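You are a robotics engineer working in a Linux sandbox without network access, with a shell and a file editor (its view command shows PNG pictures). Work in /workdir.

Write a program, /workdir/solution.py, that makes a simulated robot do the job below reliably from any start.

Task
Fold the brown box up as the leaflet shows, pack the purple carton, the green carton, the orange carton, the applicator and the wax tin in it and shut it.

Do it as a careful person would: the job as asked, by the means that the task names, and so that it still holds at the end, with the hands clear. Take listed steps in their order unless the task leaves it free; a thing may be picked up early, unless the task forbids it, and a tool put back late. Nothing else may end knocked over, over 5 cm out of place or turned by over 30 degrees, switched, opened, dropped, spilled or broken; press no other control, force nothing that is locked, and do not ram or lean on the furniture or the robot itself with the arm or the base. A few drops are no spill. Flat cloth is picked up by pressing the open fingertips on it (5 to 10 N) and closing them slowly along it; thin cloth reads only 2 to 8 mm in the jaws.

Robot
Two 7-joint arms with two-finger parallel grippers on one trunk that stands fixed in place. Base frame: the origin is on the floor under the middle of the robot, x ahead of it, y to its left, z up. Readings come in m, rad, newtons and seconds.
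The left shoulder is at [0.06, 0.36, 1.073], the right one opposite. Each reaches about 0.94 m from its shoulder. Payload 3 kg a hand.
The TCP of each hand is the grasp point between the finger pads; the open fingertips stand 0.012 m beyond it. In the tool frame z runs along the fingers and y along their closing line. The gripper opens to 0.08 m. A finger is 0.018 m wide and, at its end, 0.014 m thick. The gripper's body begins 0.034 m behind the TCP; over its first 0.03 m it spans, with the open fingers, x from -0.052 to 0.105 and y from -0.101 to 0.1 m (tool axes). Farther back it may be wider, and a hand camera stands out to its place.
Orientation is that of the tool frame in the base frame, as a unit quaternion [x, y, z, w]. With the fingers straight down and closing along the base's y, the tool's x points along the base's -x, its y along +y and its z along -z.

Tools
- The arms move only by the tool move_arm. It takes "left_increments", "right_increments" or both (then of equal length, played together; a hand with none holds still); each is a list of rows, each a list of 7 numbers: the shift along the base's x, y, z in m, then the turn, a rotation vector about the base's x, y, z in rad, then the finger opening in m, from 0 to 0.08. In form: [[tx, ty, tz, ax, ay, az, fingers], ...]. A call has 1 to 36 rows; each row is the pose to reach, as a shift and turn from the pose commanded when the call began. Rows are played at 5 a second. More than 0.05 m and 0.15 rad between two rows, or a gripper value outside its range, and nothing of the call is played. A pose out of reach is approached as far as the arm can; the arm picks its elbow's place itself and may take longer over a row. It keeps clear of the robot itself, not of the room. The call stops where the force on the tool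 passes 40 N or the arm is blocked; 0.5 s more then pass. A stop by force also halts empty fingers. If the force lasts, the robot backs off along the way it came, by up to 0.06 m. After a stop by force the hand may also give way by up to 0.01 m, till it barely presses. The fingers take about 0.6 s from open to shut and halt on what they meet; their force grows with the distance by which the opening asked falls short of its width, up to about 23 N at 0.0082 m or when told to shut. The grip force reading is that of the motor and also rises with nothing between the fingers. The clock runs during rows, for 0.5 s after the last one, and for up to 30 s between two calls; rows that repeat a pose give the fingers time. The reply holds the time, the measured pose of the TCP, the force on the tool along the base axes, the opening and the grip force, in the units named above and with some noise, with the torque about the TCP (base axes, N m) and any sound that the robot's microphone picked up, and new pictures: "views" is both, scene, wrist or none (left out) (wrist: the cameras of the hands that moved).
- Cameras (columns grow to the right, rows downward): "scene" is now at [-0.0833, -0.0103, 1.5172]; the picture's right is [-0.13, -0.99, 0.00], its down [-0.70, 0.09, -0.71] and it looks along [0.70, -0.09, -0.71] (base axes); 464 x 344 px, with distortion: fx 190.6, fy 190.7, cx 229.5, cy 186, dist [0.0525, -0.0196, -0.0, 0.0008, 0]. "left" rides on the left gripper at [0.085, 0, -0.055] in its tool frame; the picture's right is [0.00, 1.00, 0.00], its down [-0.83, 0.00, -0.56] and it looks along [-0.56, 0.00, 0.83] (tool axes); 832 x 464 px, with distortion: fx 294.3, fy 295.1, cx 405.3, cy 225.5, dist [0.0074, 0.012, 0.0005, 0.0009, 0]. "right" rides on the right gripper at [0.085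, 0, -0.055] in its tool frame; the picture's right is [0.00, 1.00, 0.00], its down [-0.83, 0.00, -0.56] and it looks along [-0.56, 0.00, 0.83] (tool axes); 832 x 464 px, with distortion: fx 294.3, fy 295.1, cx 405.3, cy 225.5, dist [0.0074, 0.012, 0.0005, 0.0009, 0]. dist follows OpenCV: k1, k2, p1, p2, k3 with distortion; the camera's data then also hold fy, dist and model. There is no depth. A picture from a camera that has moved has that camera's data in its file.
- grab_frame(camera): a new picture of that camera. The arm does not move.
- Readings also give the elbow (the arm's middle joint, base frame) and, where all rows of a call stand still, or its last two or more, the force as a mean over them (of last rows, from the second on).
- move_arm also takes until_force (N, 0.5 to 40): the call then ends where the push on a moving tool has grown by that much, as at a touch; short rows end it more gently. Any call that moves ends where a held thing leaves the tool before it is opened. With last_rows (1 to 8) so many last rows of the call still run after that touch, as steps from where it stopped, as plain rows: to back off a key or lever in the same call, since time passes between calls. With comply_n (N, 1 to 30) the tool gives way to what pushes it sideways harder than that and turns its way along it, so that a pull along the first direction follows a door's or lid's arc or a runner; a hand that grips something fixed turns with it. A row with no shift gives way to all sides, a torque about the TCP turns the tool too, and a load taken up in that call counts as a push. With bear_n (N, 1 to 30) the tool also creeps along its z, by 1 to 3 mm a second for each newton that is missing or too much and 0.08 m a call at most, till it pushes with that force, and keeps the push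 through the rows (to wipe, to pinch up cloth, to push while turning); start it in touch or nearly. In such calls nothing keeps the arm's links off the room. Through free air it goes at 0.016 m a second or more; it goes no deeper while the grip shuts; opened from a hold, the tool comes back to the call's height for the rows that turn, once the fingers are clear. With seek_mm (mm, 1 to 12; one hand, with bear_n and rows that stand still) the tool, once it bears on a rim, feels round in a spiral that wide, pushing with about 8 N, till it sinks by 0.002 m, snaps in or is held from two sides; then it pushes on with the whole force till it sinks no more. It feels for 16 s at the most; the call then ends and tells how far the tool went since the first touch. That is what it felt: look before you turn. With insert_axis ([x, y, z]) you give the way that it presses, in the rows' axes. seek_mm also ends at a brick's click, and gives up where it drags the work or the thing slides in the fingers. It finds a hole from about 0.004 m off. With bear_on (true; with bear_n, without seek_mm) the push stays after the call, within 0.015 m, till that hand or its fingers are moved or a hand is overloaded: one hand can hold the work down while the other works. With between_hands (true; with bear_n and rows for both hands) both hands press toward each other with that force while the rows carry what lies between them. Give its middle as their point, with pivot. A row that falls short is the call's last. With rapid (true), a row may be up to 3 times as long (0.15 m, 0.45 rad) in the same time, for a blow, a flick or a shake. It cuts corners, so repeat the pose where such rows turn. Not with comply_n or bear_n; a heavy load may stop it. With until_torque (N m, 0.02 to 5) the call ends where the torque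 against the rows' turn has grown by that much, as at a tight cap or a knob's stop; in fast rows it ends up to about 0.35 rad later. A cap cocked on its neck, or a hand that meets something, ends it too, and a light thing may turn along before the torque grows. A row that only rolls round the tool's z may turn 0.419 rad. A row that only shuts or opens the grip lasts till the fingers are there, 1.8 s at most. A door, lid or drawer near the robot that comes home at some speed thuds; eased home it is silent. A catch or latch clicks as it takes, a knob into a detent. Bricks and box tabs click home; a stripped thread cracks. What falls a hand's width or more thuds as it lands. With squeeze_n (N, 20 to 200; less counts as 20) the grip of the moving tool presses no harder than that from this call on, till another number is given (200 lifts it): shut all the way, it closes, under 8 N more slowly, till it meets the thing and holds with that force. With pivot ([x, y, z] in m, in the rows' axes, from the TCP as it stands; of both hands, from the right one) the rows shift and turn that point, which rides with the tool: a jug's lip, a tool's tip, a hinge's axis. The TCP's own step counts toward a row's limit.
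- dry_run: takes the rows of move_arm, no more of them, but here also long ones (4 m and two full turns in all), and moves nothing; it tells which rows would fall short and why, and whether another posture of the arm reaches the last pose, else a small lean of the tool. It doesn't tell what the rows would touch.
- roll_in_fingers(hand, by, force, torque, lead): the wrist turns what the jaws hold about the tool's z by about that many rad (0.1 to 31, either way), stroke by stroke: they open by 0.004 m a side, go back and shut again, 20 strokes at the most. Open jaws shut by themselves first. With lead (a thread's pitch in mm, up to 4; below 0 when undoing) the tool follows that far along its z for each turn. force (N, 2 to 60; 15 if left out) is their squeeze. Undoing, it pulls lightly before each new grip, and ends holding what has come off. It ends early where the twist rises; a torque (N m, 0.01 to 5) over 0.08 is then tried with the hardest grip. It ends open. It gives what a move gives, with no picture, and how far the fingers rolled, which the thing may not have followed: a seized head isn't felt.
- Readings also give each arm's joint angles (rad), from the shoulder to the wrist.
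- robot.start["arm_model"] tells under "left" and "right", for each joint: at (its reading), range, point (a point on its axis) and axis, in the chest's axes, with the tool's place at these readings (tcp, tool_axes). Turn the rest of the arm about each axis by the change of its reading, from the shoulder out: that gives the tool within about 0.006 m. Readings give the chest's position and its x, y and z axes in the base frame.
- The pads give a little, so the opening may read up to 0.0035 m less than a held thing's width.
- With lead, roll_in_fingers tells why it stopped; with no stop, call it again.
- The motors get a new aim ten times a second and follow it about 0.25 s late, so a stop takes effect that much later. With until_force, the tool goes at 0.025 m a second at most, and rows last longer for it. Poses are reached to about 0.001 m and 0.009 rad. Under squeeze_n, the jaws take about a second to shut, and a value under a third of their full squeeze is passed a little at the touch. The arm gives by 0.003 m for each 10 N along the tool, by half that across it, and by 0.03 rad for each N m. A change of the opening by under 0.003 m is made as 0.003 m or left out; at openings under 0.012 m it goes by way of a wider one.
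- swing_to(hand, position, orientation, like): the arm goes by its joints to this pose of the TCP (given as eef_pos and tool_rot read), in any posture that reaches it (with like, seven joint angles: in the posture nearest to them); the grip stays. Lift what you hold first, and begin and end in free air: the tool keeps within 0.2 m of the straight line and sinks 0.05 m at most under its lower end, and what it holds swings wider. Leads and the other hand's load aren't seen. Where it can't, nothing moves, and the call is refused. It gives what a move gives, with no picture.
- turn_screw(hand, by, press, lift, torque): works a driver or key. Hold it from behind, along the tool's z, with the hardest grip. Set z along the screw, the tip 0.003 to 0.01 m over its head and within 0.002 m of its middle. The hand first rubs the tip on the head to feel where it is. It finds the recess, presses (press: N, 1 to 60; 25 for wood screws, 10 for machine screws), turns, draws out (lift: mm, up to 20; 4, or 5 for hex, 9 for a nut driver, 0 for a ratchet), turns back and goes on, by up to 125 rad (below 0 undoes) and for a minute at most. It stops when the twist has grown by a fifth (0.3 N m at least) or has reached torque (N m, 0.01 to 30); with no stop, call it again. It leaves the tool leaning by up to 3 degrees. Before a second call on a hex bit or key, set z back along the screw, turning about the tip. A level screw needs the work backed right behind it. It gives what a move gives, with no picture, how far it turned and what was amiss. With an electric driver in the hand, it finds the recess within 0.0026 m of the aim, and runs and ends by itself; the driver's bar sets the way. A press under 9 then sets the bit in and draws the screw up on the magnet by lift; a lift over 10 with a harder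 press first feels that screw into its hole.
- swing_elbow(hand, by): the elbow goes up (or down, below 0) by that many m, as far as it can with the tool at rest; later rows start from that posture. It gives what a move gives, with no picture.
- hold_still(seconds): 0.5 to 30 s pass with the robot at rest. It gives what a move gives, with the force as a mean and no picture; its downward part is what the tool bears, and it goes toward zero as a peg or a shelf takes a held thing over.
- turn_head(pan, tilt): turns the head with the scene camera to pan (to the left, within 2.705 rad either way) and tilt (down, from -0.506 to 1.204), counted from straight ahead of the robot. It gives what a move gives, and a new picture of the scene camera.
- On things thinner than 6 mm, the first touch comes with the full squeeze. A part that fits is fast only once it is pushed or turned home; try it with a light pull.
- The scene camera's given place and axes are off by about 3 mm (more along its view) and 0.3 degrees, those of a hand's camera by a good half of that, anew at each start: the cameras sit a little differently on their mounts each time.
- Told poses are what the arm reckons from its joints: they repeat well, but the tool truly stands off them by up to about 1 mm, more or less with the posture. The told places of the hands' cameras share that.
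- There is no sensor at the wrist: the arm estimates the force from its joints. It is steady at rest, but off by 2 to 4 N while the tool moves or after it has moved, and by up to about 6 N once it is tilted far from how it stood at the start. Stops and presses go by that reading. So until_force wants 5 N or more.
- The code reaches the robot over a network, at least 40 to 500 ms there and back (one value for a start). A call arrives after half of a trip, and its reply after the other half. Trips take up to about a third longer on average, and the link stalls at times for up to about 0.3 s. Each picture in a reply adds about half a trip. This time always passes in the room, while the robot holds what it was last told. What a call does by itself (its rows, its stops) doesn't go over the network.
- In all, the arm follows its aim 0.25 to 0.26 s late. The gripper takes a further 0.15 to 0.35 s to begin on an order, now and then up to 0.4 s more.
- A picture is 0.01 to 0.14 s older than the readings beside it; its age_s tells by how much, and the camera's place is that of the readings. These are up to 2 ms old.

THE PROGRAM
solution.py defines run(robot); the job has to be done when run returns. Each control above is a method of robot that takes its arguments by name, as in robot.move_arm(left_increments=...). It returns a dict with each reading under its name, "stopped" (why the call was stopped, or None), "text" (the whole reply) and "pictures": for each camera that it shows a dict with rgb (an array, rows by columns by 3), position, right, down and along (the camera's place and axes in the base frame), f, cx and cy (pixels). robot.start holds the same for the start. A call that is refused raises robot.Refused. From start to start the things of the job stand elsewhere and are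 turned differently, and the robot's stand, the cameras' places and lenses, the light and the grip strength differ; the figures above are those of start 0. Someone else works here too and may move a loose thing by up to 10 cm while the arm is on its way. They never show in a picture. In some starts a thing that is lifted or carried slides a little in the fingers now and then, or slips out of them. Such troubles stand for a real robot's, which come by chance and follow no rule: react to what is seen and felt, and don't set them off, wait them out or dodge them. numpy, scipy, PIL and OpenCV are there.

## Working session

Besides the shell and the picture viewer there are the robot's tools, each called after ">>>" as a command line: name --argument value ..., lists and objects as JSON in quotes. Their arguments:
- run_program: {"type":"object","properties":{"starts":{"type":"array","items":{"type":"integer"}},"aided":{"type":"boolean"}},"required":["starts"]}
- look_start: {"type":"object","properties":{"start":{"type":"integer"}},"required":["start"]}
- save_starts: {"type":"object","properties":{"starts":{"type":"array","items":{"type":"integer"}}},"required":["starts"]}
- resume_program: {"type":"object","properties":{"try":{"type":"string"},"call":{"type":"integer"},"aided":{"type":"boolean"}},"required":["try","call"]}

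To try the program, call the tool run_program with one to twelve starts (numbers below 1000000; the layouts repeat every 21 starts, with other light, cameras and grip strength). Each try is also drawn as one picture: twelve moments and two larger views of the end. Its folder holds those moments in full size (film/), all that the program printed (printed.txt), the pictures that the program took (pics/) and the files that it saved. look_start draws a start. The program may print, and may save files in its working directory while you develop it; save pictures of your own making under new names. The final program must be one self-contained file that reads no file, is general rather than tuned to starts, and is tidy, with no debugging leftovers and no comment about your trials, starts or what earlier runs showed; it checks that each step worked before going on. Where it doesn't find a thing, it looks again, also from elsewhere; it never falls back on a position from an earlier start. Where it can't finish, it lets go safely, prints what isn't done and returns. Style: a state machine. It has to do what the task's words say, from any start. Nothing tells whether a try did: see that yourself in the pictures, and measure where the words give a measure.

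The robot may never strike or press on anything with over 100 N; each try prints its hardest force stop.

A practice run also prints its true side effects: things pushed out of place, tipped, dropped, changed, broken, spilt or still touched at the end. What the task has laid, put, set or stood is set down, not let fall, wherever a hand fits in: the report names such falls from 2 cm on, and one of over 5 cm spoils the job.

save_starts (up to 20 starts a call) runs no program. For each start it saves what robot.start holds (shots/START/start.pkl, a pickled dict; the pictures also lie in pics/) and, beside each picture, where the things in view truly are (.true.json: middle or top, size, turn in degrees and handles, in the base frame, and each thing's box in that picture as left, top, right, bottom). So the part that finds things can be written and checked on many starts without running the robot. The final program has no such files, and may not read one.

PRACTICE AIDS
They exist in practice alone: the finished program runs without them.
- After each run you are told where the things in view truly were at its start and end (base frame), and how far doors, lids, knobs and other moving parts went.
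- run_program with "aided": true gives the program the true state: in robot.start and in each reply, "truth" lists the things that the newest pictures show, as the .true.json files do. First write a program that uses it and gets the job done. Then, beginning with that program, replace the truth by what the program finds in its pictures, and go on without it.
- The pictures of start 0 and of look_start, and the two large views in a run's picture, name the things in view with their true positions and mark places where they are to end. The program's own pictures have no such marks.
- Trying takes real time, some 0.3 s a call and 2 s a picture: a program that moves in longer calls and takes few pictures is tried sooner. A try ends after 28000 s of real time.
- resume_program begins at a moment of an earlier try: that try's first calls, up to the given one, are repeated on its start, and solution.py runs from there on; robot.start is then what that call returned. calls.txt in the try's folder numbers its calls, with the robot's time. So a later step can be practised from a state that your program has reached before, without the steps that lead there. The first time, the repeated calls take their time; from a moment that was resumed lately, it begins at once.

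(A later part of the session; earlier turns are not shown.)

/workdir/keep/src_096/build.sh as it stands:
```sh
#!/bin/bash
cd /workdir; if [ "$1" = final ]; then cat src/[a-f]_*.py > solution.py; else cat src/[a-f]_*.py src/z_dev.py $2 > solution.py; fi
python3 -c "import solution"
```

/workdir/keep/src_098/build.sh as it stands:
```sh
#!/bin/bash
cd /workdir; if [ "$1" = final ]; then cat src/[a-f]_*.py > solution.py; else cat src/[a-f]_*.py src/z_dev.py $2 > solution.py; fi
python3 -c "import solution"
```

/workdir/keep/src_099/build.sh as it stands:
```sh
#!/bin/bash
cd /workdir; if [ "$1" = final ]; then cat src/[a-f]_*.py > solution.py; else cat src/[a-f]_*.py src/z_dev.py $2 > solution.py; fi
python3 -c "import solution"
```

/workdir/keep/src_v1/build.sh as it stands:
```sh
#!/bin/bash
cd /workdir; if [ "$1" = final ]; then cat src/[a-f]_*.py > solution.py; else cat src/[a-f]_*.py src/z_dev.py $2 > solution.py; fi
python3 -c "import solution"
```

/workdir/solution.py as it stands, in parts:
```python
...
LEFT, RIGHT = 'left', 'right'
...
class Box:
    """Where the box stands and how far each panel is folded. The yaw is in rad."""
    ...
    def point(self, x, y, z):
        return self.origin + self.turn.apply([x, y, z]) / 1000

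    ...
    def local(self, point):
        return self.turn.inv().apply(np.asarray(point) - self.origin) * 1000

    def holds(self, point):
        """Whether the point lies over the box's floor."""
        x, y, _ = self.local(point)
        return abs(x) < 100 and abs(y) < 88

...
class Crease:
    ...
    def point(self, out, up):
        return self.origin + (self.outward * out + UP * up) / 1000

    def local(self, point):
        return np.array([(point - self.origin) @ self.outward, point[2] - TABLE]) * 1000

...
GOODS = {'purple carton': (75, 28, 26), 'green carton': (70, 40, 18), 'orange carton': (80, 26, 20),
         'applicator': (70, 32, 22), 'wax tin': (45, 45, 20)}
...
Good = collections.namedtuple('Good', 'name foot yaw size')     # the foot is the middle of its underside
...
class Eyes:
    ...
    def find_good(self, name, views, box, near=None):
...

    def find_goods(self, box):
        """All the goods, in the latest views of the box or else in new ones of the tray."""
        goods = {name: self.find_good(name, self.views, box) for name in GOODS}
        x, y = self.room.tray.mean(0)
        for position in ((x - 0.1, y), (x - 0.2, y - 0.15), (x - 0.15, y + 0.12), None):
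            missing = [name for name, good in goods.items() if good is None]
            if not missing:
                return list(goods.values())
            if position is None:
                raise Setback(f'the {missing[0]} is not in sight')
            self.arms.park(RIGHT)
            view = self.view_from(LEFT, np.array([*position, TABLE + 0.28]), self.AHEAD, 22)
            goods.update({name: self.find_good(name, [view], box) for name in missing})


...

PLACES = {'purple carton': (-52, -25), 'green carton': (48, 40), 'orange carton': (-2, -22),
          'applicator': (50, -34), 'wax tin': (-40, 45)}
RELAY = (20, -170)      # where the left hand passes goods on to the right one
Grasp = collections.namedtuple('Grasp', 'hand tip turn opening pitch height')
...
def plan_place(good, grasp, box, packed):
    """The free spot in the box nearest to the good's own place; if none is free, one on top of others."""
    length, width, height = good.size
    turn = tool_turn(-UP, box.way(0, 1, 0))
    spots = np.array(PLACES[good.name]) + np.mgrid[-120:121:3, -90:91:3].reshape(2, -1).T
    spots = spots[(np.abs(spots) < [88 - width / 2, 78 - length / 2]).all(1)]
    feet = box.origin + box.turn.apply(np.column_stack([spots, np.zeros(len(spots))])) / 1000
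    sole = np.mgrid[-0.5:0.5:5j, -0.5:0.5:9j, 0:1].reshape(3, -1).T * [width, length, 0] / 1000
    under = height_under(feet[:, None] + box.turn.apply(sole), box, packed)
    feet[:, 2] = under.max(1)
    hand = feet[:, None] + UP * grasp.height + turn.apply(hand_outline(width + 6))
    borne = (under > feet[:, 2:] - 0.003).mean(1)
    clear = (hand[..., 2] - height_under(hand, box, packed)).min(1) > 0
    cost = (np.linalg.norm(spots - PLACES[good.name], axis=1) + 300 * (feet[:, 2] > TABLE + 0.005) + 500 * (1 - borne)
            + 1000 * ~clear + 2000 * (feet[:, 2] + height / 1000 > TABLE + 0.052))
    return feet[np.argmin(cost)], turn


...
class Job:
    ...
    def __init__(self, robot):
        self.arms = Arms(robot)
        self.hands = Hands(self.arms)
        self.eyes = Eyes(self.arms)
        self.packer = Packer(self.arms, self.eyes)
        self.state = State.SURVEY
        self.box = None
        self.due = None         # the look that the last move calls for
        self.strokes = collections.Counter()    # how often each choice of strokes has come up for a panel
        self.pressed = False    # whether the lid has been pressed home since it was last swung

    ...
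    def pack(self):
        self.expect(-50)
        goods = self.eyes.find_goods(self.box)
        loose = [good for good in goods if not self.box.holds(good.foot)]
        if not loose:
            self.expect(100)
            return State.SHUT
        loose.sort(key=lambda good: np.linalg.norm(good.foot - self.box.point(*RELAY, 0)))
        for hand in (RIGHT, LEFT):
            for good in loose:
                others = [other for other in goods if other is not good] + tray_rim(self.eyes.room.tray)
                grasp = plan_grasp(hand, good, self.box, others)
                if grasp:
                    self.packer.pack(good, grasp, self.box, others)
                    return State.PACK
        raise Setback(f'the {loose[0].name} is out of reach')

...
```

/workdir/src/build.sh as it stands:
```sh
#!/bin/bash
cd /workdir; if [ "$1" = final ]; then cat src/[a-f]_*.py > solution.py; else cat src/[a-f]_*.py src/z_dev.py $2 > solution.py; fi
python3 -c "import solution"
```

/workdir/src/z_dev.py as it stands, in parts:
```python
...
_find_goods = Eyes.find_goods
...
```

>>> run_program --starts '[20,27,31,33,37,38,45,46,49,63]'

```text
start 20: the program ran to its end; ended at 2127 s after 728 calls; force stops 1, the hardest at 40 N; side effects: none; picture: runs/100_start20/film.png
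truly, at the start (base frame, m): brown box middle [0.663, -0.265, 0.741], turned 164.0 degrees; purple carton middle [0.605, 0.104, 0.757], turned -99.0 degrees; brown box inside top [0.662, -0.266, 0.743], turned 164.0 degrees; green carton middle [0.669, 0.093, 0.753], turned -99.0 degrees; orange carton middle [0.732, 0.083, 0.754], turned -99.0 degrees; applicator middle [0.791, 0.073, 0.755], turned -99.0 degrees; wax tin middle [0.855, 0.062, 0.754], turned -99.0 degrees; brown box right back ear middle [0.508, -0.344, 0.741], turned to 0.0 degrees (shut 90.0, open 0.0); brown box right side middle [0.539, -0.23, 0.741], turned to -0.0 degrees (shut 90.0, open 0.0); brown box back wall middle [0.631, -0.379, 0.741], turned to -0.0 degrees (shut 90.0, open 0.0); brown box right lid wing middle [0.486, -0.459, 0.741], turned to 0.0 degrees (shut 90.0, open 0.0); brown box right front ear middle [0.571, -0.117, 0.741], turned to -0.0 degrees (shut 90.0, open 0.0); brown box lid middle [0.601, -0.488, 0.741], turned to -0.0 degrees (shut 90.0, open 0.0); brown box front wall middle [0.694, -0.151, 0.741], turned to -0.0 degrees (shut 90.0, open 0.0); brown box wall top middle [0.702, -0.122, 0.741], turned to -0.0 degrees (shut 90.0, open 0.0); brown box inner wall middle [0.71, -0.094, 0.741], turned to -0.0 degrees (shut 90.0, open 0.0)
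truly, at the end (base frame, m): brown box middle [0.631, -0.205, 0.741], turned -175.0 degrees; wax tin middle [0.674, -0.247, 0.753], turned -167.0 degrees; teal towel middle [0.698, -0.77, 0.759], its own corners [[0.714, -0.762, 0.741], [0.76, -0.849, 0.741], [0.715, -0.802, 0.791], [0.6, -0.673, 0.741]], 29% lying open; brown box back wall middle [0.64, -0.296, 0.768], turned to 90.4 degrees (shut 90.0, open 0.0)
truly, parts that move: brown box right back ear turns from 90 (shut) to 0 (open) degrees: 0 at the start, -17.4 to 149.9 on the way, 89.9 at the end; brown box right side turns from 90 (shut) to 0 (open) degrees: -0 at the start, -0.2 to 142.5 on the way, 89.3 at the end; brown box back wall turns from 90 (shut) to 0 (open) degrees: -0 at the start, -1.9 to 90.4 on the way, 90.4 at the end; brown box right lid wing turns from 90 (shut) to 0 (open) degrees: 0 at the start, 0 to 97.8 on the way, 87.9 at the end; brown box right front ear turns from 90 (shut) to 0 (open) degrees: -0 at the start, -17.4 to 142.8 on the way, 89.6 at the end; brown box lid turns from 90 (shut) to 0 (open) degrees: -0 at the start, -0.7 to 90.2 on the way, 90.2 at the end; brown box front wall turns from 90 (shut) to 0 (open) degrees: -0 at the start, -0.2 to 90.5 on the way, 89.5 at the end; brown box wall top turns from 90 (shut) to 0 (open) degrees: -0 at the start, -0.1 to 136.9 on the way, 90.8 at the end

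start 27: the program ran to its end; ended at 2722 s after 1110 calls; force stops 2, the hardest at 48 N; side effects: none; picture: runs/100_start27/film.png
truly, at the start (base frame, m): brown box middle [0.703, -0.117, 0.741], turned -164.0 degrees; purple carton middle [0.848, 0.216, 0.757], turned 107.0 degrees; brown box inside top [0.703, -0.118, 0.743], turned -164.0 degrees; green carton middle [0.786, 0.197, 0.753], turned 107.0 degrees; orange carton middle [0.724, 0.178, 0.754], turned 107.0 degrees; applicator middle [0.668, 0.161, 0.755], turned 107.0 degrees; wax tin middle [0.606, 0.142, 0.754], turned 107.0 degrees; brown box right side middle [0.579, -0.152, 0.741], turned to 0.0 degrees (shut 90.0, open 0.0); brown box right back ear middle [0.612, -0.265, 0.741], turned to 0.0 degrees (shut 90.0, open 0.0); blue goods tray middle [0.728, 0.179, 0.744], turned 107.0 degrees; brown box right front ear middle [0.547, -0.039, 0.741], turned to -0.0 degrees (shut 90.0, open 0.0); brown box inner wall middle [0.654, 0.054, 0.741], turned to -0.0 degrees (shut 90.0, open 0.0); brown box back wall middle [0.735, -0.23, 0.741], turned to -0.0 degrees (shut 90.0, open 0.0); brown box wall top middle [0.662, 0.026, 0.741], turned to -0.0 degrees (shut 90.0, open 0.0); brown box front wall middle [0.67, -0.003, 0.741], turned to -0.0 degrees (shut 90.0, open 0.0); brown box right lid wing middle [0.653, -0.375, 0.741], turned to 0.0 degrees (shut 90.0, open 0.0)
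truly, at the end (base frame, m): brown box middle [0.63, -0.188, 0.741], turned -180.0 degrees; purple carton middle [0.848, 0.216, 0.757], turned 107.0 degrees; brown box inside top [0.63, -0.19, 0.743], turned -180.0 degrees; green carton middle [0.581, -0.158, 0.774], turned 91.0 degrees; orange carton middle [0.631, -0.167, 0.753], turned 90.0 degrees; applicator middle [0.58, -0.159, 0.754], turned 90.0 degrees; wax tin middle [0.67, -0.234, 0.753], turned 124.0 degrees; brown box lid flap middle [0.631, -0.465, 0.866], turned to 101.2 degrees (shut 90.0, open 0.0); brown box right lid wing middle [0.52, -0.399, 0.823], turned to 48.6 degrees (shut 90.0, open 0.0); brown box lid middle [0.631, -0.403, 0.808], turned to -0.6 degrees (shut 90.0, open 0.0); teal towel middle [0.698, -0.67, 0.759], its own corners [[0.714, -0.663, 0.741], [0.76, -0.75, 0.741], [0.714, -0.702, 0.791], [0.598, -0.575, 0.741]], 29% lying open; brown box left lid wing middle [0.741, -0.398, 0.824], turned to 49.6 degrees (shut 90.0, open 0.0); brown box right back ear middle [0.558, -0.278, 0.768], turned to 87.8 degrees (shut 90.0, open 0.0); brown box back wall middle [0.63, -0.303, 0.754], turned to 28.8 degrees (shut 90.0, open 0.0); blue goods tray middle [0.728, 0.179, 0.744], turned 107.0 degrees
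truly, parts that move: brown box right side turns from 90 (shut) to 0 (open) degrees: 0 at the start, 0 to 143 on the way, 89.9 at the end; brown box right back ear turns from 90 (shut) to 0 (open) degrees: 0 at the start, -18.5 to 150.6 on the way, 87.8 at the end; brown box right front ear turns from 90 (shut) to 0 (open) degrees: -0 at the start, -18.6 to 139.8 on the way, 89.6 at the end; brown box inner wall turns from 90 (shut) to 0 (open) degrees: -0 at the start, -2.9 to 109.7 on the way, 88.8 at the end; brown box back wall turns from 90 (shut) to 0 (open) degrees: -0 at the start, -1.3 to 28.8 on the way, 28.8 at the end; brown box wall top turns from 90 (shut) to 0 (open) degrees: -0 at the start, -0.1 to 110.5 on the way, 90.4 at the end; brown box front wall turns from 90 (shut) to 0 (open) degrees: -0 at the start, -0.2 to 90.5 on the way, 89.5 at the end; brown box right lid wing turns from 90 (shut) to 0 (open) degrees: 0 at the start, 0 to 97.5 on the way, 48.6 at the end
Could not pack the goods (the applicator is not in sight). Not done: pack the goods; shut the lid.

start 31: the program ran to its end; ended at 2018 s after 784 calls; force stops 2, the hardest at 41 N; side effects: none; picture: runs/100_start31/film.png
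truly, at the start (base frame, m): brown box middle [0.669, -0.189, 0.741], turned 159.0 degrees; purple carton middle [0.686, 0.147, 0.757], turned -77.0 degrees; brown box inside top [0.668, -0.191, 0.743], turned 159.0 degrees; green carton middle [0.749, 0.161, 0.753], turned -77.0 degrees; orange carton middle [0.812, 0.175, 0.754], turned -77.0 degrees; applicator middle [0.869, 0.189, 0.755], turned -77.0 degrees; wax tin middle [0.932, 0.203, 0.754], turned -77.0 degrees; brown box right back ear middle [0.507, -0.252, 0.741], turned to 0.0 degrees (shut 90.0, open 0.0); brown box back wall middle [0.626, -0.299, 0.741], turned to -0.0 degrees (shut 90.0, open 0.0); brown box right side middle [0.55, -0.142, 0.741], turned to 0.0 degrees (shut 90.0, open 0.0); brown box right lid wing middle [0.473, -0.364, 0.741], turned to 0.0 degrees (shut 90.0, open 0.0); brown box lid middle [0.584, -0.404, 0.741], turned to -0.0 degrees (shut 90.0, open 0.0); brown box right front ear middle [0.593, -0.033, 0.741], turned to -0.0 degrees (shut 90.0, open 0.0); brown box left back ear middle [0.745, -0.345, 0.741], turned to 0.0 degrees (shut 90.0, open 0.0); brown box front wall middle [0.712, -0.079, 0.741], turned to -0.0 degrees (shut 90.0, open 0.0); brown box left side middle [0.788, -0.236, 0.741], turned to 0.0 degrees (shut 90.0, open 0.0)
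truly, at the end (base frame, m): wax tin middle [0.679, -0.227, 0.753], turned -154.0 degrees; teal towel middle [0.698, -0.72, 0.759], its own corners [[0.714, -0.713, 0.741], [0.76, -0.8, 0.741], [0.714, -0.752, 0.791], [0.6, -0.624, 0.741]], 29% lying open; brown box back wall middle [0.642, -0.276, 0.768], turned to 90.5 degrees (shut 90.0, open 0.0)
truly, parts that move: brown box right back ear turns from 90 (shut) to 0 (open) degrees: 0 at the start, -20.3 to 147.5 on the way, 90 at the end; brown box back wall turns from 90 (shut) to 0 (open) degrees: -0 at the start, -1.5 to 90.5 on the way, 90.5 at the end; brown box right side turns from 90 (shut) to 0 (open) degrees: 0 at the start, -0.1 to 143.6 on the way, 89.6 at the end; brown box right lid wing turns from 90 (shut) to 0 (open) degrees: 0 at the start, 0 to 101.4 on the way, 88 at the end; brown box lid turns from 90 (shut) to 0 (open) degrees: -0 at the start, -0.8 to 90.8 on the way, 90.8 at the end; brown box right front ear turns from 90 (shut) to 0 (open) degrees: -0 at the start, -20.3 to 141.7 on the way, 89.6 at the end; brown box left back ear turns from 90 (shut) to 0 (open) degrees: 0 at the start, -10.2 to 147.1 on the way, 90 at the end; brown box front wall turns from 90 (shut) to 0 (open) degrees: -0 at the start, -0.2 to 90.5 on the way, 89.5 at the end

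start 33: the program ran to its end; ended at 2206 s after 800 calls; force stops 2, the hardest at 40 N; side effects: none; picture: runs/100_start33/film.png
truly, at the start (base frame, m): brown box middle [0.678, -0.055, 0.741], turned -178.0 degrees; purple carton middle [0.589, 0.243, 0.757], turned -92.0 degrees; brown box inside top [0.678, -0.057, 0.743], turned -178.0 degrees; green carton middle [0.653, 0.241, 0.753], turned -92.0 degrees; orange carton middle [0.717, 0.238, 0.754], turned -92.0 degrees; applicator middle [0.776, 0.236, 0.755], turned -92.0 degrees; wax tin middle [0.841, 0.233, 0.754], turned -92.0 degrees; brown box right back ear middle [0.554, -0.177, 0.741], turned to 0.0 degrees (shut 90.0, open 0.0); brown box right side middle [0.55, -0.06, 0.741], turned to 0.0 degrees (shut 90.0, open 0.0); brown box right lid wing middle [0.568, -0.294, 0.741], turned to 0.0 degrees (shut 90.0, open 0.0); brown box back wall middle [0.682, -0.173, 0.741], turned to -0.0 degrees (shut 90.0, open 0.0); brown box lid middle [0.686, -0.286, 0.741], turned to 0.0 degrees (shut 90.0, open 0.0); brown box right front ear middle [0.546, 0.058, 0.741], turned to -0.0 degrees (shut 90.0, open 0.0); brown box front wall middle [0.674, 0.063, 0.741], turned to -0.0 degrees (shut 90.0, open 0.0); brown box lid flap middle [0.69, -0.395, 0.741], turned to 0.0 degrees (shut 90.0, open 0.0); brown box wall top middle [0.673, 0.093, 0.741], turned to -0.0 degrees (shut 90.0, open 0.0)
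truly, at the end (base frame, m): wax tin middle [0.679, -0.216, 0.753], turned -72.0 degrees; teal towel middle [0.698, -0.62, 0.759], its own corners [[0.714, -0.612, 0.741], [0.76, -0.699, 0.741], [0.715, -0.652, 0.791], [0.599, -0.525, 0.741]], 29% lying open; blue goods tray middle [0.713, 0.238, 0.744], turned -92.0 degrees; brown box back wall middle [0.643, -0.264, 0.768], turned to 90.5 degrees (shut 90.0, open 0.0)
truly, parts that move: brown box right back ear turns from 90 (shut) to 0 (open) degrees: 0 at the start, -21.2 to 149 on the way, 90 at the end; brown box right side turns from 90 (shut) to 0 (open) degrees: 0 at the start, 0 to 143.9 on the way, 89.5 at the end; brown box right lid wing turns from 90 (shut) to 0 (open) degrees: 0 at the start, 0 to 95.4 on the way, 88 at the end; brown box back wall turns from 90 (shut) to 0 (open) degrees: -0 at the start, -1.3 to 90.5 on the way, 90.5 at the end; brown box lid turns from 90 (shut) to 0 (open) degrees: 0 at the start, -0.7 to 90.7 on the way, 90.7 at the end; brown box right front ear turns from 90 (shut) to 0 (open) degrees: -0 at the start, -21.2 to 139.5 on the way, 89.6 at the end; brown box front wall turns from 90 (shut) to 0 (open) degrees: -0 at the start, -0.2 to 90.5 on the way, 89.5 at the end; brown box lid flap turns from 90 (shut) to 0 (open) degrees: 0 at the start, 0 to 172 on the way, 100.2 at the end

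start 37: the program ran to its end; ended at 1927 s after 707 calls; force stops 1, the hardest at 40 N; side effects: none; picture: runs/100_start37/film.png
truly, at the start (base frame, m): brown box middle [0.71, -0.213, 0.741], turned 158.0 degrees; purple carton middle [0.591, 0.09, 0.757], turned -82.0 degrees; brown box inside top [0.71, -0.214, 0.743], turned 158.0 degrees; green carton middle [0.655, 0.098, 0.753], turned -82.0 degrees; orange carton middle [0.719, 0.107, 0.754], turned -82.0 degrees; applicator middle [0.777, 0.115, 0.755], turned -82.0 degrees; wax tin middle [0.842, 0.123, 0.754], turned -82.0 degrees; brown box right side middle [0.591, -0.165, 0.741], turned to 0.0 degrees (shut 90.0, open 0.0); brown box right back ear middle [0.548, -0.274, 0.741], turned to 0.0 degrees (shut 90.0, open 0.0); brown box right front ear middle [0.635, -0.056, 0.741], turned to -0.0 degrees (shut 90.0, open 0.0); brown box back wall middle [0.666, -0.323, 0.741], turned to -0.0 degrees (shut 90.0, open 0.0); brown box right lid wing middle [0.514, -0.387, 0.741], turned to 0.0 degrees (shut 90.0, open 0.0); brown box front wall middle [0.754, -0.103, 0.741], turned to -0.0 degrees (shut 90.0, open 0.0); brown box wall top middle [0.766, -0.075, 0.741], turned to -0.0 degrees (shut 90.0, open 0.0); brown box lid middle [0.624, -0.427, 0.741], turned to 0.0 degrees (shut 90.0, open 0.0); brown box inner wall middle [0.777, -0.048, 0.741], turned to -0.0 degrees (shut 90.0, open 0.0)
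truly, at the end (base frame, m): brown box middle [0.633, -0.194, 0.741], turned -175.0 degrees; wax tin middle [0.677, -0.236, 0.753], turned -1.0 degrees; teal towel middle [0.698, -0.72, 0.759], its own corners [[0.714, -0.713, 0.741], [0.76, -0.8, 0.741], [0.714, -0.752, 0.791], [0.6, -0.624, 0.741]], 29% lying open; brown box back wall middle [0.642, -0.285, 0.768], turned to 90.5 degrees (shut 90.0, open 0.0)
truly, parts that move: brown box right side turns from 90 (shut) to 0 (open) degrees: 0 at the start, 0 to 143.1 on the way, 89.5 at the end; brown box right back ear turns from 90 (shut) to 0 (open) degrees: 0 at the start, -18.7 to 149.4 on the way, 90 at the end; brown box right front ear turns from 90 (shut) to 0 (open) degrees: -0 at the start, -18.7 to 140.5 on the way, 89.6 at the end; brown box back wall turns from 90 (shut) to 0 (open) degrees: -0 at the start, -1.3 to 90.5 on the way, 90.5 at the end; brown box right lid wing turns from 90 (shut) to 0 (open) degrees: 0 at the start, 0 to 100.1 on the way, 88 at the end; brown box front wall turns from 90 (shut) to 0 (open) degrees: -0 at the start, -0.2 to 90.5 on the way, 89.5 at the end; brown box wall top turns from 90 (shut) to 0 (open) degrees: -0 at the start, -0.1 to 111.9 on the way, 90.3 at the end; brown box lid turns from 90 (shut) to 0 (open) degrees: 0 at the start, -0.8 to 91 on the way, 91 at the end

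start 38: the program ran to its end; ended at 1928 s after 680 calls; force stops 2, the hardest at 41 N; side effects: none; picture: runs/100_start38/film.png
truly, at the start (base frame, m): brown box middle [0.667, -0.159, 0.741], turned 168.0 degrees; purple carton middle [0.587, 0.13, 0.757], turned -92.0 degrees; brown box inside top [0.667, -0.16, 0.743], turned 168.0 degrees; green carton middle [0.652, 0.127, 0.753], turned -92.0 degrees; orange carton middle [0.716, 0.125, 0.754], turned -92.0 degrees; applicator middle [0.775, 0.122, 0.755], turned -92.0 degrees; wax tin middle [0.84, 0.12, 0.754], turned -92.0 degrees; brown box right side middle [0.542, -0.131, 0.741], turned to -0.0 degrees (shut 90.0, open 0.0); brown box right back ear middle [0.517, -0.246, 0.741], turned to 0.0 degrees (shut 90.0, open 0.0); brown box back wall middle [0.642, -0.274, 0.741], turned to -0.0 degrees (shut 90.0, open 0.0); brown box right front ear middle [0.568, -0.016, 0.741], turned to -0.0 degrees (shut 90.0, open 0.0); brown box front wall middle [0.693, -0.043, 0.741], turned to -0.0 degrees (shut 90.0, open 0.0); brown box right lid wing middle [0.502, -0.363, 0.741], turned to 0.0 degrees (shut 90.0, open 0.0); brown box wall top middle [0.699, -0.014, 0.741], turned to -0.0 degrees (shut 90.0, open 0.0); brown box lid middle [0.618, -0.384, 0.741], turned to 0.0 degrees (shut 90.0, open 0.0); blue goods tray middle [0.712, 0.125, 0.744], turned -92.0 degrees
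truly, at the end (base frame, m): brown box middle [0.642, -0.186, 0.741], turned -176.0 degrees; wax tin middle [0.685, -0.229, 0.753], turned -15.0 degrees; teal towel middle [0.698, -0.72, 0.759], its own corners [[0.714, -0.713, 0.741], [0.76, -0.8, 0.741], [0.714, -0.752, 0.791], [0.6, -0.624, 0.741]], 29% lying open; brown box back wall middle [0.648, -0.277, 0.768], turned to 90.5 degrees (shut 90.0, open 0.0); blue goods tray middle [0.712, 0.125, 0.744], turned -92.0 degrees
truly, parts that move: brown box right side turns from 90 (shut) to 0 (open) degrees: -0 at the start, -0.1 to 143.2 on the way, 89.4 at the end; brown box right back ear turns from 90 (shut) to 0 (open) degrees: 0 at the start, -19.1 to 150.6 on the way, 90 at the end; brown box back wall turns from 90 (shut) to 0 (open) degrees: -0 at the start, -1.4 to 90.5 on the way, 90.5 at the end; brown box right front ear turns from 90 (shut) to 0 (open) degrees: -0 at the start, -19.1 to 139.8 on the way, 89.6 at the end; brown box front wall turns from 90 (shut) to 0 (open) degrees: -0 at the start, -0.1 to 90.5 on the way, 89.5 at the end; brown box right lid wing turns from 90 (shut) to 0 (open) degrees: 0 at the start, 0 to 98.3 on the way, 88 at the end; brown box wall top turns from 90 (shut) to 0 (open) degrees: -0 at the start, -0.1 to 114.9 on the way, 90.8 at the end; brown box lid turns from 90 (shut) to 0 (open) degrees: 0 at the start, -0.8 to 90.9 on the way, 90.9 at the end

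start 45: the program ran to its end; ended at 2011 s after 771 calls; force stops 2, the hardest at 49 N; side effects: none; picture: runs/100_start45/film.png
truly, at the start (base frame, m): brown box middle [0.728, -0.317, 0.741], turned -173.0 degrees; purple carton middle [0.851, 0.164, 0.757], turned 130.0 degrees; brown box inside top [0.728, -0.319, 0.743], turned -173.0 degrees; green carton middle [0.801, 0.122, 0.753], turned 130.0 degrees; orange carton middle [0.753, 0.081, 0.754], turned 130.0 degrees; applicator middle [0.708, 0.043, 0.755], turned 130.0 degrees; wax tin middle [0.658, 0.001, 0.754], turned 130.0 degrees; brown box right front ear middle [0.587, -0.216, 0.741], turned to -0.0 degrees (shut 90.0, open 0.0); brown box right side middle [0.601, -0.333, 0.741], turned to 0.0 degrees (shut 90.0, open 0.0); brown box right back ear middle [0.615, -0.45, 0.741], turned to 0.0 degrees (shut 90.0, open 0.0); blue goods tray middle [0.756, 0.083, 0.744], turned 130.0 degrees; brown box front wall middle [0.714, -0.2, 0.741], turned to -0.0 degrees (shut 90.0, open 0.0); brown box wall top middle [0.71, -0.17, 0.741], turned to -0.0 degrees (shut 90.0, open 0.0); brown box inner wall middle [0.706, -0.141, 0.741], turned to -0.0 degrees (shut 90.0, open 0.0); brown box back wall middle [0.742, -0.435, 0.741], turned to -0.0 degrees (shut 90.0, open 0.0)
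truly, at the end (base frame, m): purple carton middle [0.729, -0.246, 0.756], turned -84.0 degrees; brown box back wall middle [0.688, -0.367, 0.768], turned to 90.5 degrees (shut 90.0, open 0.0); teal towel middle [0.748, -0.771, 0.759], its own corners [[0.764, -0.763, 0.741], [0.81, -0.85, 0.741], [0.764, -0.802, 0.791], [0.646, -0.679, 0.741]], 29% lying open; brown box right lid wing middle [0.582, -0.287, 0.772], turned to 88.0 degrees (shut 90.0, open 0.0); brown box right side middle [0.578, -0.286, 0.768], turned to 89.3 degrees (shut 90.0, open 0.0); brown box lid middle [0.68, -0.28, 0.793], turned to 90.6 degrees (shut 90.0, open 0.0)
truly, parts that move: brown box right front ear turns from 90 (shut) to 0 (open) degrees: -0 at the start, -18.7 to 133.1 on the way, 89.6 at the end; brown box right side turns from 90 (shut) to 0 (open) degrees: 0 at the start, 0 to 143 on the way, 89.3 at the end; brown box right back ear turns from 90 (shut) to 0 (open) degrees: 0 at the start, -18.7 to 149.6 on the way, 90.1 at the end; brown box front wall turns from 90 (shut) to 0 (open) degrees: -0 at the start, -0.1 to 90.5 on the way, 89.5 at the end; brown box wall top turns from 90 (shut) to 0 (open) degrees: -0 at the start, -0.1 to 111.3 on the way, 90.3 at the end; brown box inner wall turns from 90 (shut) to 0 (open) degrees: -0 at the start, -1.9 to 111.2 on the way, 88.9 at the end; brown box back wall turns from 90 (shut) to 0 (open) degrees: -0 at the start, -0.6 to 90.5 on the way, 90.5 at the end; brown box left front ear turns from 90 (shut) to 0 (open) degrees: -0 at the start, -11.1 to 140.4 on the way, 89.6 at the end

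start 46: the program ran to its end; ended at 2042 s after 788 calls; force stops 1, the hardest at 40 N; side effects: none; picture: runs/100_start46/film.png
truly, at the start (base frame, m): brown box middle [0.723, -0.262, 0.741], turned -178.0 degrees; purple carton middle [0.633, 0.044, 0.757], turned -91.0 degrees; brown box inside top [0.723, -0.264, 0.743], turned -178.0 degrees; green carton middle [0.698, 0.044, 0.753], turned -91.0 degrees; orange carton middle [0.762, 0.043, 0.754], turned -91.0 degrees; applicator middle [0.821, 0.043, 0.755], turned -91.0 degrees; wax tin middle [0.886, 0.042, 0.754], turned -91.0 degrees; brown box right side middle [0.595, -0.266, 0.741], turned to 0.0 degrees (shut 90.0, open 0.0); brown box right back ear middle [0.598, -0.383, 0.741], turned to 0.0 degrees (shut 90.0, open 0.0); brown box right front ear middle [0.592, -0.148, 0.741], turned to -0.0 degrees (shut 90.0, open 0.0); blue goods tray middle [0.758, 0.043, 0.744], turned -91.0 degrees; brown box back wall middle [0.726, -0.38, 0.741], turned to -0.0 degrees (shut 90.0, open 0.0); brown box front wall middle [0.72, -0.144, 0.741], turned to -0.0 degrees (shut 90.0, open 0.0); brown box right lid wing middle [0.611, -0.5, 0.741], turned to 0.0 degrees (shut 90.0, open 0.0); brown box wall top middle [0.719, -0.114, 0.741], turned to -0.0 degrees (shut 90.0, open 0.0); brown box inner wall middle [0.718, -0.085, 0.741], turned to -0.0 degrees (shut 90.0, open 0.0)
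truly, at the end (base frame, m): brown box middle [0.676, -0.234, 0.741], turned -176.0 degrees; wax tin middle [0.718, -0.277, 0.753], turned -148.0 degrees; teal towel middle [0.748, -0.77, 0.759], its own corners [[0.764, -0.763, 0.741], [0.81, -0.85, 0.741], [0.764, -0.802, 0.791], [0.65, -0.674, 0.741]], 29% lying open; brown box back wall middle [0.681, -0.326, 0.768], turned to 90.5 degrees (shut 90.0, open 0.0); brown box right lid wing middle [0.578, -0.242, 0.771], turned to 88.0 degrees (shut 90.0, open 0.0); brown box right side middle [0.574, -0.241, 0.768], turned to 89.5 degrees (shut 90.0, open 0.0)
truly, parts that move: brown box right side turns from 90 (shut) to 0 (open) degrees: 0 at the start, 0 to 142.5 on the way, 89.5 at the end; brown box right back ear turns from 90 (shut) to 0 (open) degrees: 0 at the start, -17.3 to 150 on the way, 90 at the end; brown box right front ear turns from 90 (shut) to 0 (open) degrees: -0 at the start, -17.4 to 137.4 on the way, 89.6 at the end; brown box back wall turns from 90 (shut) to 0 (open) degrees: -0 at the start, -1.4 to 90.5 on the way, 90.5 at the end; brown box front wall turns from 90 (shut) to 0 (open) degrees: -0 at the start, -0.2 to 90.5 on the way, 89.5 at the end; brown box right lid wing turns from 90 (shut) to 0 (open) degrees: 0 at the start, 0 to 102 on the way, 88 at the end; brown box wall top turns from 90 (shut) to 0 (open) degrees: -0 at the start, -0.1 to 137.5 on the way, 92 at the end; brown box inner wall turns from 90 (shut) to 0 (open) degrees: -0 at the start, -2.9 to 109.1 on the way, 87.3 at the end

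start 49: the program ran to its end; ended at 2035 s after 734 calls; force stops 3, the hardest at 40 N; side effects: none; picture: runs/100_start49/film.png
truly, at the start (base frame, m): brown box middle [0.719, -0.225, 0.741], turned -180.0 degrees; purple carton middle [0.861, 0.108, 0.757], turned 58.0 degrees; brown box inside top [0.719, -0.226, 0.743], turned -180.0 degrees; green carton middle [0.806, 0.143, 0.753], turned 58.0 degrees; orange carton middle [0.752, 0.177, 0.754], turned 58.0 degrees; applicator middle [0.702, 0.208, 0.755], turned 58.0 degrees; wax tin middle [0.647, 0.243, 0.754], turned 58.0 degrees; blue goods tray middle [0.755, 0.174, 0.744], turned 58.0 degrees; brown box right side middle [0.59, -0.225, 0.741], turned to 0.0 degrees (shut 90.0, open 0.0); brown box right front ear middle [0.591, -0.107, 0.741], turned to -0.0 degrees (shut 90.0, open 0.0); brown box right back ear middle [0.591, -0.342, 0.741], turned to 0.0 degrees (shut 90.0, open 0.0); brown box front wall middle [0.719, -0.106, 0.741], turned to -0.0 degrees (shut 90.0, open 0.0); brown box back wall middle [0.719, -0.343, 0.741], turned to -0.0 degrees (shut 90.0, open 0.0); brown box wall top middle [0.719, -0.077, 0.741], turned to -0.0 degrees (shut 90.0, open 0.0); brown box right lid wing middle [0.601, -0.46, 0.741], turned to 0.0 degrees (shut 90.0, open 0.0); brown box inner wall middle [0.719, -0.047, 0.741], turned to -0.0 degrees (shut 90.0, open 0.0)
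truly, at the end (base frame, m): brown box middle [0.675, -0.187, 0.741], turned -172.0 degrees; wax tin middle [0.721, -0.228, 0.753], turned 84.0 degrees; teal towel middle [0.748, -0.72, 0.759], its own corners [[0.764, -0.713, 0.741], [0.81, -0.8, 0.741], [0.764, -0.752, 0.791], [0.65, -0.624, 0.741]], 29% lying open; blue goods tray middle [0.755, 0.174, 0.744], turned 58.0 degrees
truly, parts that move: brown box right side turns from 90 (shut) to 0 (open) degrees: 0 at the start, 0 to 138 on the way, 89.3 at the end; brown box right front ear turns from 90 (shut) to 0 (open) degrees: -0 at the start, -8.2 to 139.8 on the way, 89.6 at the end; brown box right back ear turns from 90 (shut) to 0 (open) degrees: 0 at the start, -8.2 to 151.2 on the way, 90 at the end; brown box front wall turns from 90 (shut) to 0 (open) degrees: -0 at the start, -0.1 to 90.4 on the way, 89.5 at the end; brown box back wall turns from 90 (shut) to 0 (open) degrees: -0 at the start, -1.9 to 90.4 on the way, 90.4 at the end; brown box wall top turns from 90 (shut) to 0 (open) degrees: -0 at the start, -0.1 to 111.6 on the way, 89.4 at the end; brown box right lid wing turns from 90 (shut) to 0 (open) degrees: 0 at the start, 0 to 96 on the way, 88 at the end; brown box inner wall turns from 90 (shut) to 0 (open) degrees: -0 at the start, -3.4 to 110.2 on the way, 89.8 at the end

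start 63: the program ran to its end; ended at 3094 s after 1233 calls; force stops 4, the hardest at 40 N; side effects: none; picture: runs/100_start63/film.png
truly, at the start (base frame, m): brown box middle [0.702, -0.223, 0.741], turned 176.0 degrees; purple carton middle [0.873, 0.088, 0.757], turned 68.0 degrees; brown box inside top [0.702, -0.224, 0.743], turned 176.0 degrees; green carton middle [0.813, 0.113, 0.753], turned 68.0 degrees; orange carton middle [0.753, 0.137, 0.754], turned 68.0 degrees; applicator middle [0.699, 0.16, 0.755], turned 68.0 degrees; wax tin middle [0.639, 0.184, 0.754], turned 68.0 degrees; brown box right side middle [0.574, -0.214, 0.741], turned to 0.0 degrees (shut 90.0, open 0.0); brown box right back ear middle [0.566, -0.331, 0.741], turned to 0.0 degrees (shut 90.0, open 0.0); blue goods tray middle [0.757, 0.136, 0.744], turned 68.0 degrees; brown box right front ear middle [0.583, -0.096, 0.741], turned to -0.0 degrees (shut 90.0, open 0.0); brown box back wall middle [0.694, -0.341, 0.741], turned to -0.0 degrees (shut 90.0, open 0.0); brown box right lid wing middle [0.568, -0.448, 0.741], turned to 0.0 degrees (shut 90.0, open 0.0); brown box front wall middle [0.711, -0.105, 0.741], turned to -0.0 degrees (shut 90.0, open 0.0); brown box inner wall middle [0.715, -0.046, 0.741], turned to -0.0 degrees (shut 90.0, open 0.0); brown box wall top middle [0.713, -0.075, 0.741], turned to -0.0 degrees (shut 90.0, open 0.0)
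truly, at the end (base frame, m): brown box middle [0.629, -0.187, 0.741], turned -180.0 degrees; purple carton middle [0.873, 0.088, 0.757], turned 68.0 degrees; brown box inside top [0.629, -0.189, 0.743], turned -180.0 degrees; green carton middle [0.584, -0.159, 0.774], turned 90.0 degrees; orange carton middle [0.631, -0.165, 0.753], turned 90.0 degrees; applicator middle [0.579, -0.158, 0.754], turned 91.0 degrees; wax tin middle [0.669, -0.233, 0.753], turned 83.0 degrees; brown box lid flap middle [0.63, -0.465, 0.865], turned to 100.0 degrees (shut 90.0, open 0.0); brown box right lid wing middle [0.519, -0.398, 0.822], turned to 48.7 degrees (shut 90.0, open 0.0); brown box lid middle [0.63, -0.402, 0.807], turned to -0.9 degrees (shut 90.0, open 0.0); teal towel middle [0.698, -0.77, 0.759], its own corners [[0.714, -0.763, 0.741], [0.76, -0.85, 0.741], [0.714, -0.802, 0.791], [0.6, -0.674, 0.741]], 29% lying open; brown box left lid wing middle [0.739, -0.397, 0.823], turned to 51.8 degrees (shut 90.0, open 0.0); brown box right back ear middle [0.557, -0.276, 0.768], turned to 87.9 degrees (shut 90.0, open 0.0); brown box back wall middle [0.629, -0.302, 0.754], turned to 28.5 degrees (shut 90.0, open 0.0)
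truly, parts that move: brown box right side turns from 90 (shut) to 0 (open) degrees: 0 at the start, 0 to 143.6 on the way, 90.1 at the end; brown box right back ear turns from 90 (shut) to 0 (open) degrees: 0 at the start, -20.2 to 150.9 on the way, 87.9 at the end; brown box right front ear turns from 90 (shut) to 0 (open) degrees: -0 at the start, -20.3 to 142.3 on the way, 89.6 at the end; brown box back wall turns from 90 (shut) to 0 (open) degrees: -0 at the start, -1.4 to 28.8 on the way, 28.5 at the end; brown box right lid wing turns from 90 (shut) to 0 (open) degrees: 0 at the start, 0 to 96.8 on the way, 48.7 at the end; brown box front wall turns from 90 (shut) to 0 (open) degrees: -0 at the start, -0.2 to 90.5 on the way, 89.5 at the end; brown box inner wall turns from 90 (shut) to 0 (open) degrees: -0 at the start, -1.4 to 110.5 on the way, 89.5 at the end; brown box wall top turns from 90 (shut) to 0 (open) degrees: -0 at the start, -0.1 to 99.1 on the way, 89.8 at the end
Could not pack the goods (the applicator is not in sight). Not done: pack the goods; shut the lid.
```

```bash
cd /workdir; ls runs/100_start27; ls runs/100_start27/pics/*.png | wc -l; python3 - <<'E'
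import glob,cv2,numpy as np,json
ims=[]
for s in (27,63):
    fs=sorted(glob.glob(f'/workdir/runs/100_start{s}/pics/*right.png'),key=lambda f:int(f.split('/')[-1].split('_')[0]))
    ims.append(cv2.resize(cv2.imread(fs[-2]),None,fx=.7,fy=.7))
cv2.imwrite('/workdir/tmp/a.png',np.hstack(ims))
E
```

```text
calls.txt
film
film.png
pics
printed.txt
solution.py
271
```

View /workdir/tmp/a.png

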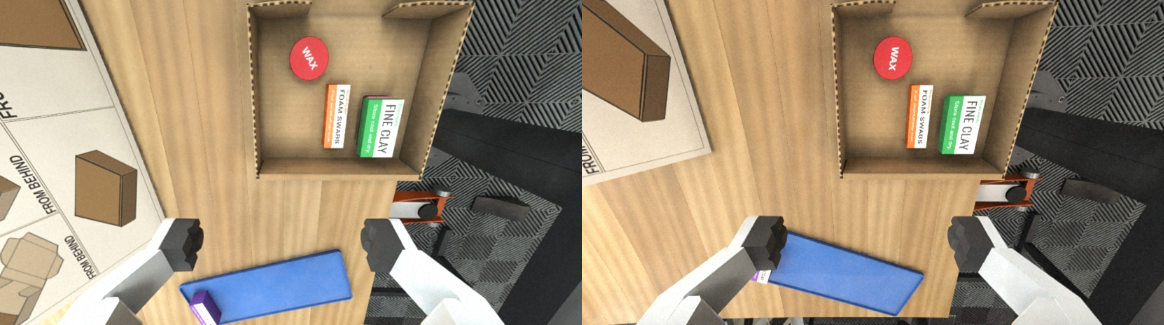

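```bash
cd /workdir; cat > tmp/pl.py <<'E'
import sys; sys.path.insert(0,'/workdir')
from solution import *
import itertools
box=Box(.63,-.188,math.pi)
def G(n,x,y,z=3): return Good(n,box.point(x,y,z),90.,GOODS[n])
gr=Grasp(RIGHT,None,None,50,0,0.009)
for ay in (-34,-31,-29,-27,-24,-21):
    packed=[G('wax tin',-40,45),G('applicator',50,ay),G('orange carton',-2,-22)]
    f,_=plan_place(G('green carton',20,-170),gr,box,packed); print('applicator Y',ay,'-> green',box.local(f).round())
rng=np.random.default_rng(0); stacked=0; N=0
for order in list(itertools.permutations(GOODS))[::2]:
    packed=[]
    for n in order:
        f,_=plan_place(G(n,20,-170),gr,box,packed); l=box.local(f); stacked+=l[2]>5; N+=1
        packed.append(G(n,l[0]+rng.uniform(-3,3),l[1]+rng.uniform(-8,8)))
print('stacked',stacked,'of',N)
E
python3 tmp/pl.py
python3 - <<'E'
def rep(f,*pairs):
    p=f'/workdir/src/{f}.py'; s=open(p).read()
    for a,b in pairs:
        assert s.count(a)==1,(f,a)
        s=s.replace(a,b)
    open(p,'w').write(s)
rep('e_pack',
("'purple carton': (-52, -25), 'green carton': (48, 40)","'purple carton': (-52, -25), 'green carton': (48, 44)"),
("'wax tin': (-40, 45)}","'wax tin': (-40, 50)}"),
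("""    spots = np.array(PLACES[good.name]) + np.mgrid[-120:121:3, -90:91:3].reshape(2, -1).T
    spots = spots[(np.abs(spots) < [88 - width / 2, 78 - length / 2]).all(1)]
""","""    spots = np.array(PLACES[good.name]) + np.mgrid[-120:121:3, -90:91:2].reshape(2, -1).T
    spots = spots[(np.abs(spots - [0, 4]) < [88 - width / 2, 80 - length / 2]).all(1)]     # leaves the flap room
"""))
rep('c_eyes',
("""    def find_goods(self, box):
        \"\"\"All the goods, in the latest views of the box or else in new ones of the tray.\"\"\"
        goods = {name: self.find_good(name, self.views, box) for name in GOODS}
""","""    def find_goods(self, box, packed):
        \"\"\"All the goods, in the latest views of the box or else in new ones of the tray.

        A good that was seen packed is still there if another one now hides it.
        \"\"\"
        goods = {name: self.find_good(name, self.views, box) for name in GOODS}
        seen = [good.foot for good in goods.values() if good]
        for good in packed:
            if not goods[good.name] and any(np.linalg.norm(foot - good.foot) < 0.03 for foot in seen):
                goods[good.name] = good
"""))
rep('f_job',
("""        goods = self.eyes.find_goods(self.box)
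""","""        goods = self.eyes.find_goods(self.box, self.packed)
        self.packed = [good for good in goods if self.box.holds(good.foot)]
"""),
("""        self.pressed = False    # whether""","""        self.packed = []        # the goods that were last seen in the box
        self.pressed = False    # whether"""))
rep('z_dev',("def find_goods(self, box):\n    try: goods = _find_goods(self, box)","def find_goods(self, box, packed):\n    try: goods = _find_goods(self, box, packed)"))
E
src/build.sh final; echo AFTER; python3 tmp/pl.py
```

```text
applicator Y -34 -> green [48. 40.  3.]
applicator Y -31 -> green [ 45. -32.  25.]
applicator Y -29 -> green [ 45. -29.  25.]
applicator Y -27 -> green [ 45. -26.  25.]
applicator Y -24 -> green [ 45. -23.  25.]
applicator Y -21 -> green [ 45. -20.  25.]
stacked 9 of 300
AFTER
applicator Y -34 -> green [48. 44.  3.]
applicator Y -31 -> green [48. 44.  3.]
applicator Y -29 -> green [48. 44.  3.]
applicator Y -27 -> green [ 45. -26.  25.]
applicator Y -24 -> green [ 45. -24.  25.]
applicator Y -21 -> green [ 45. -20.  25.]
stacked 3 of 300
```

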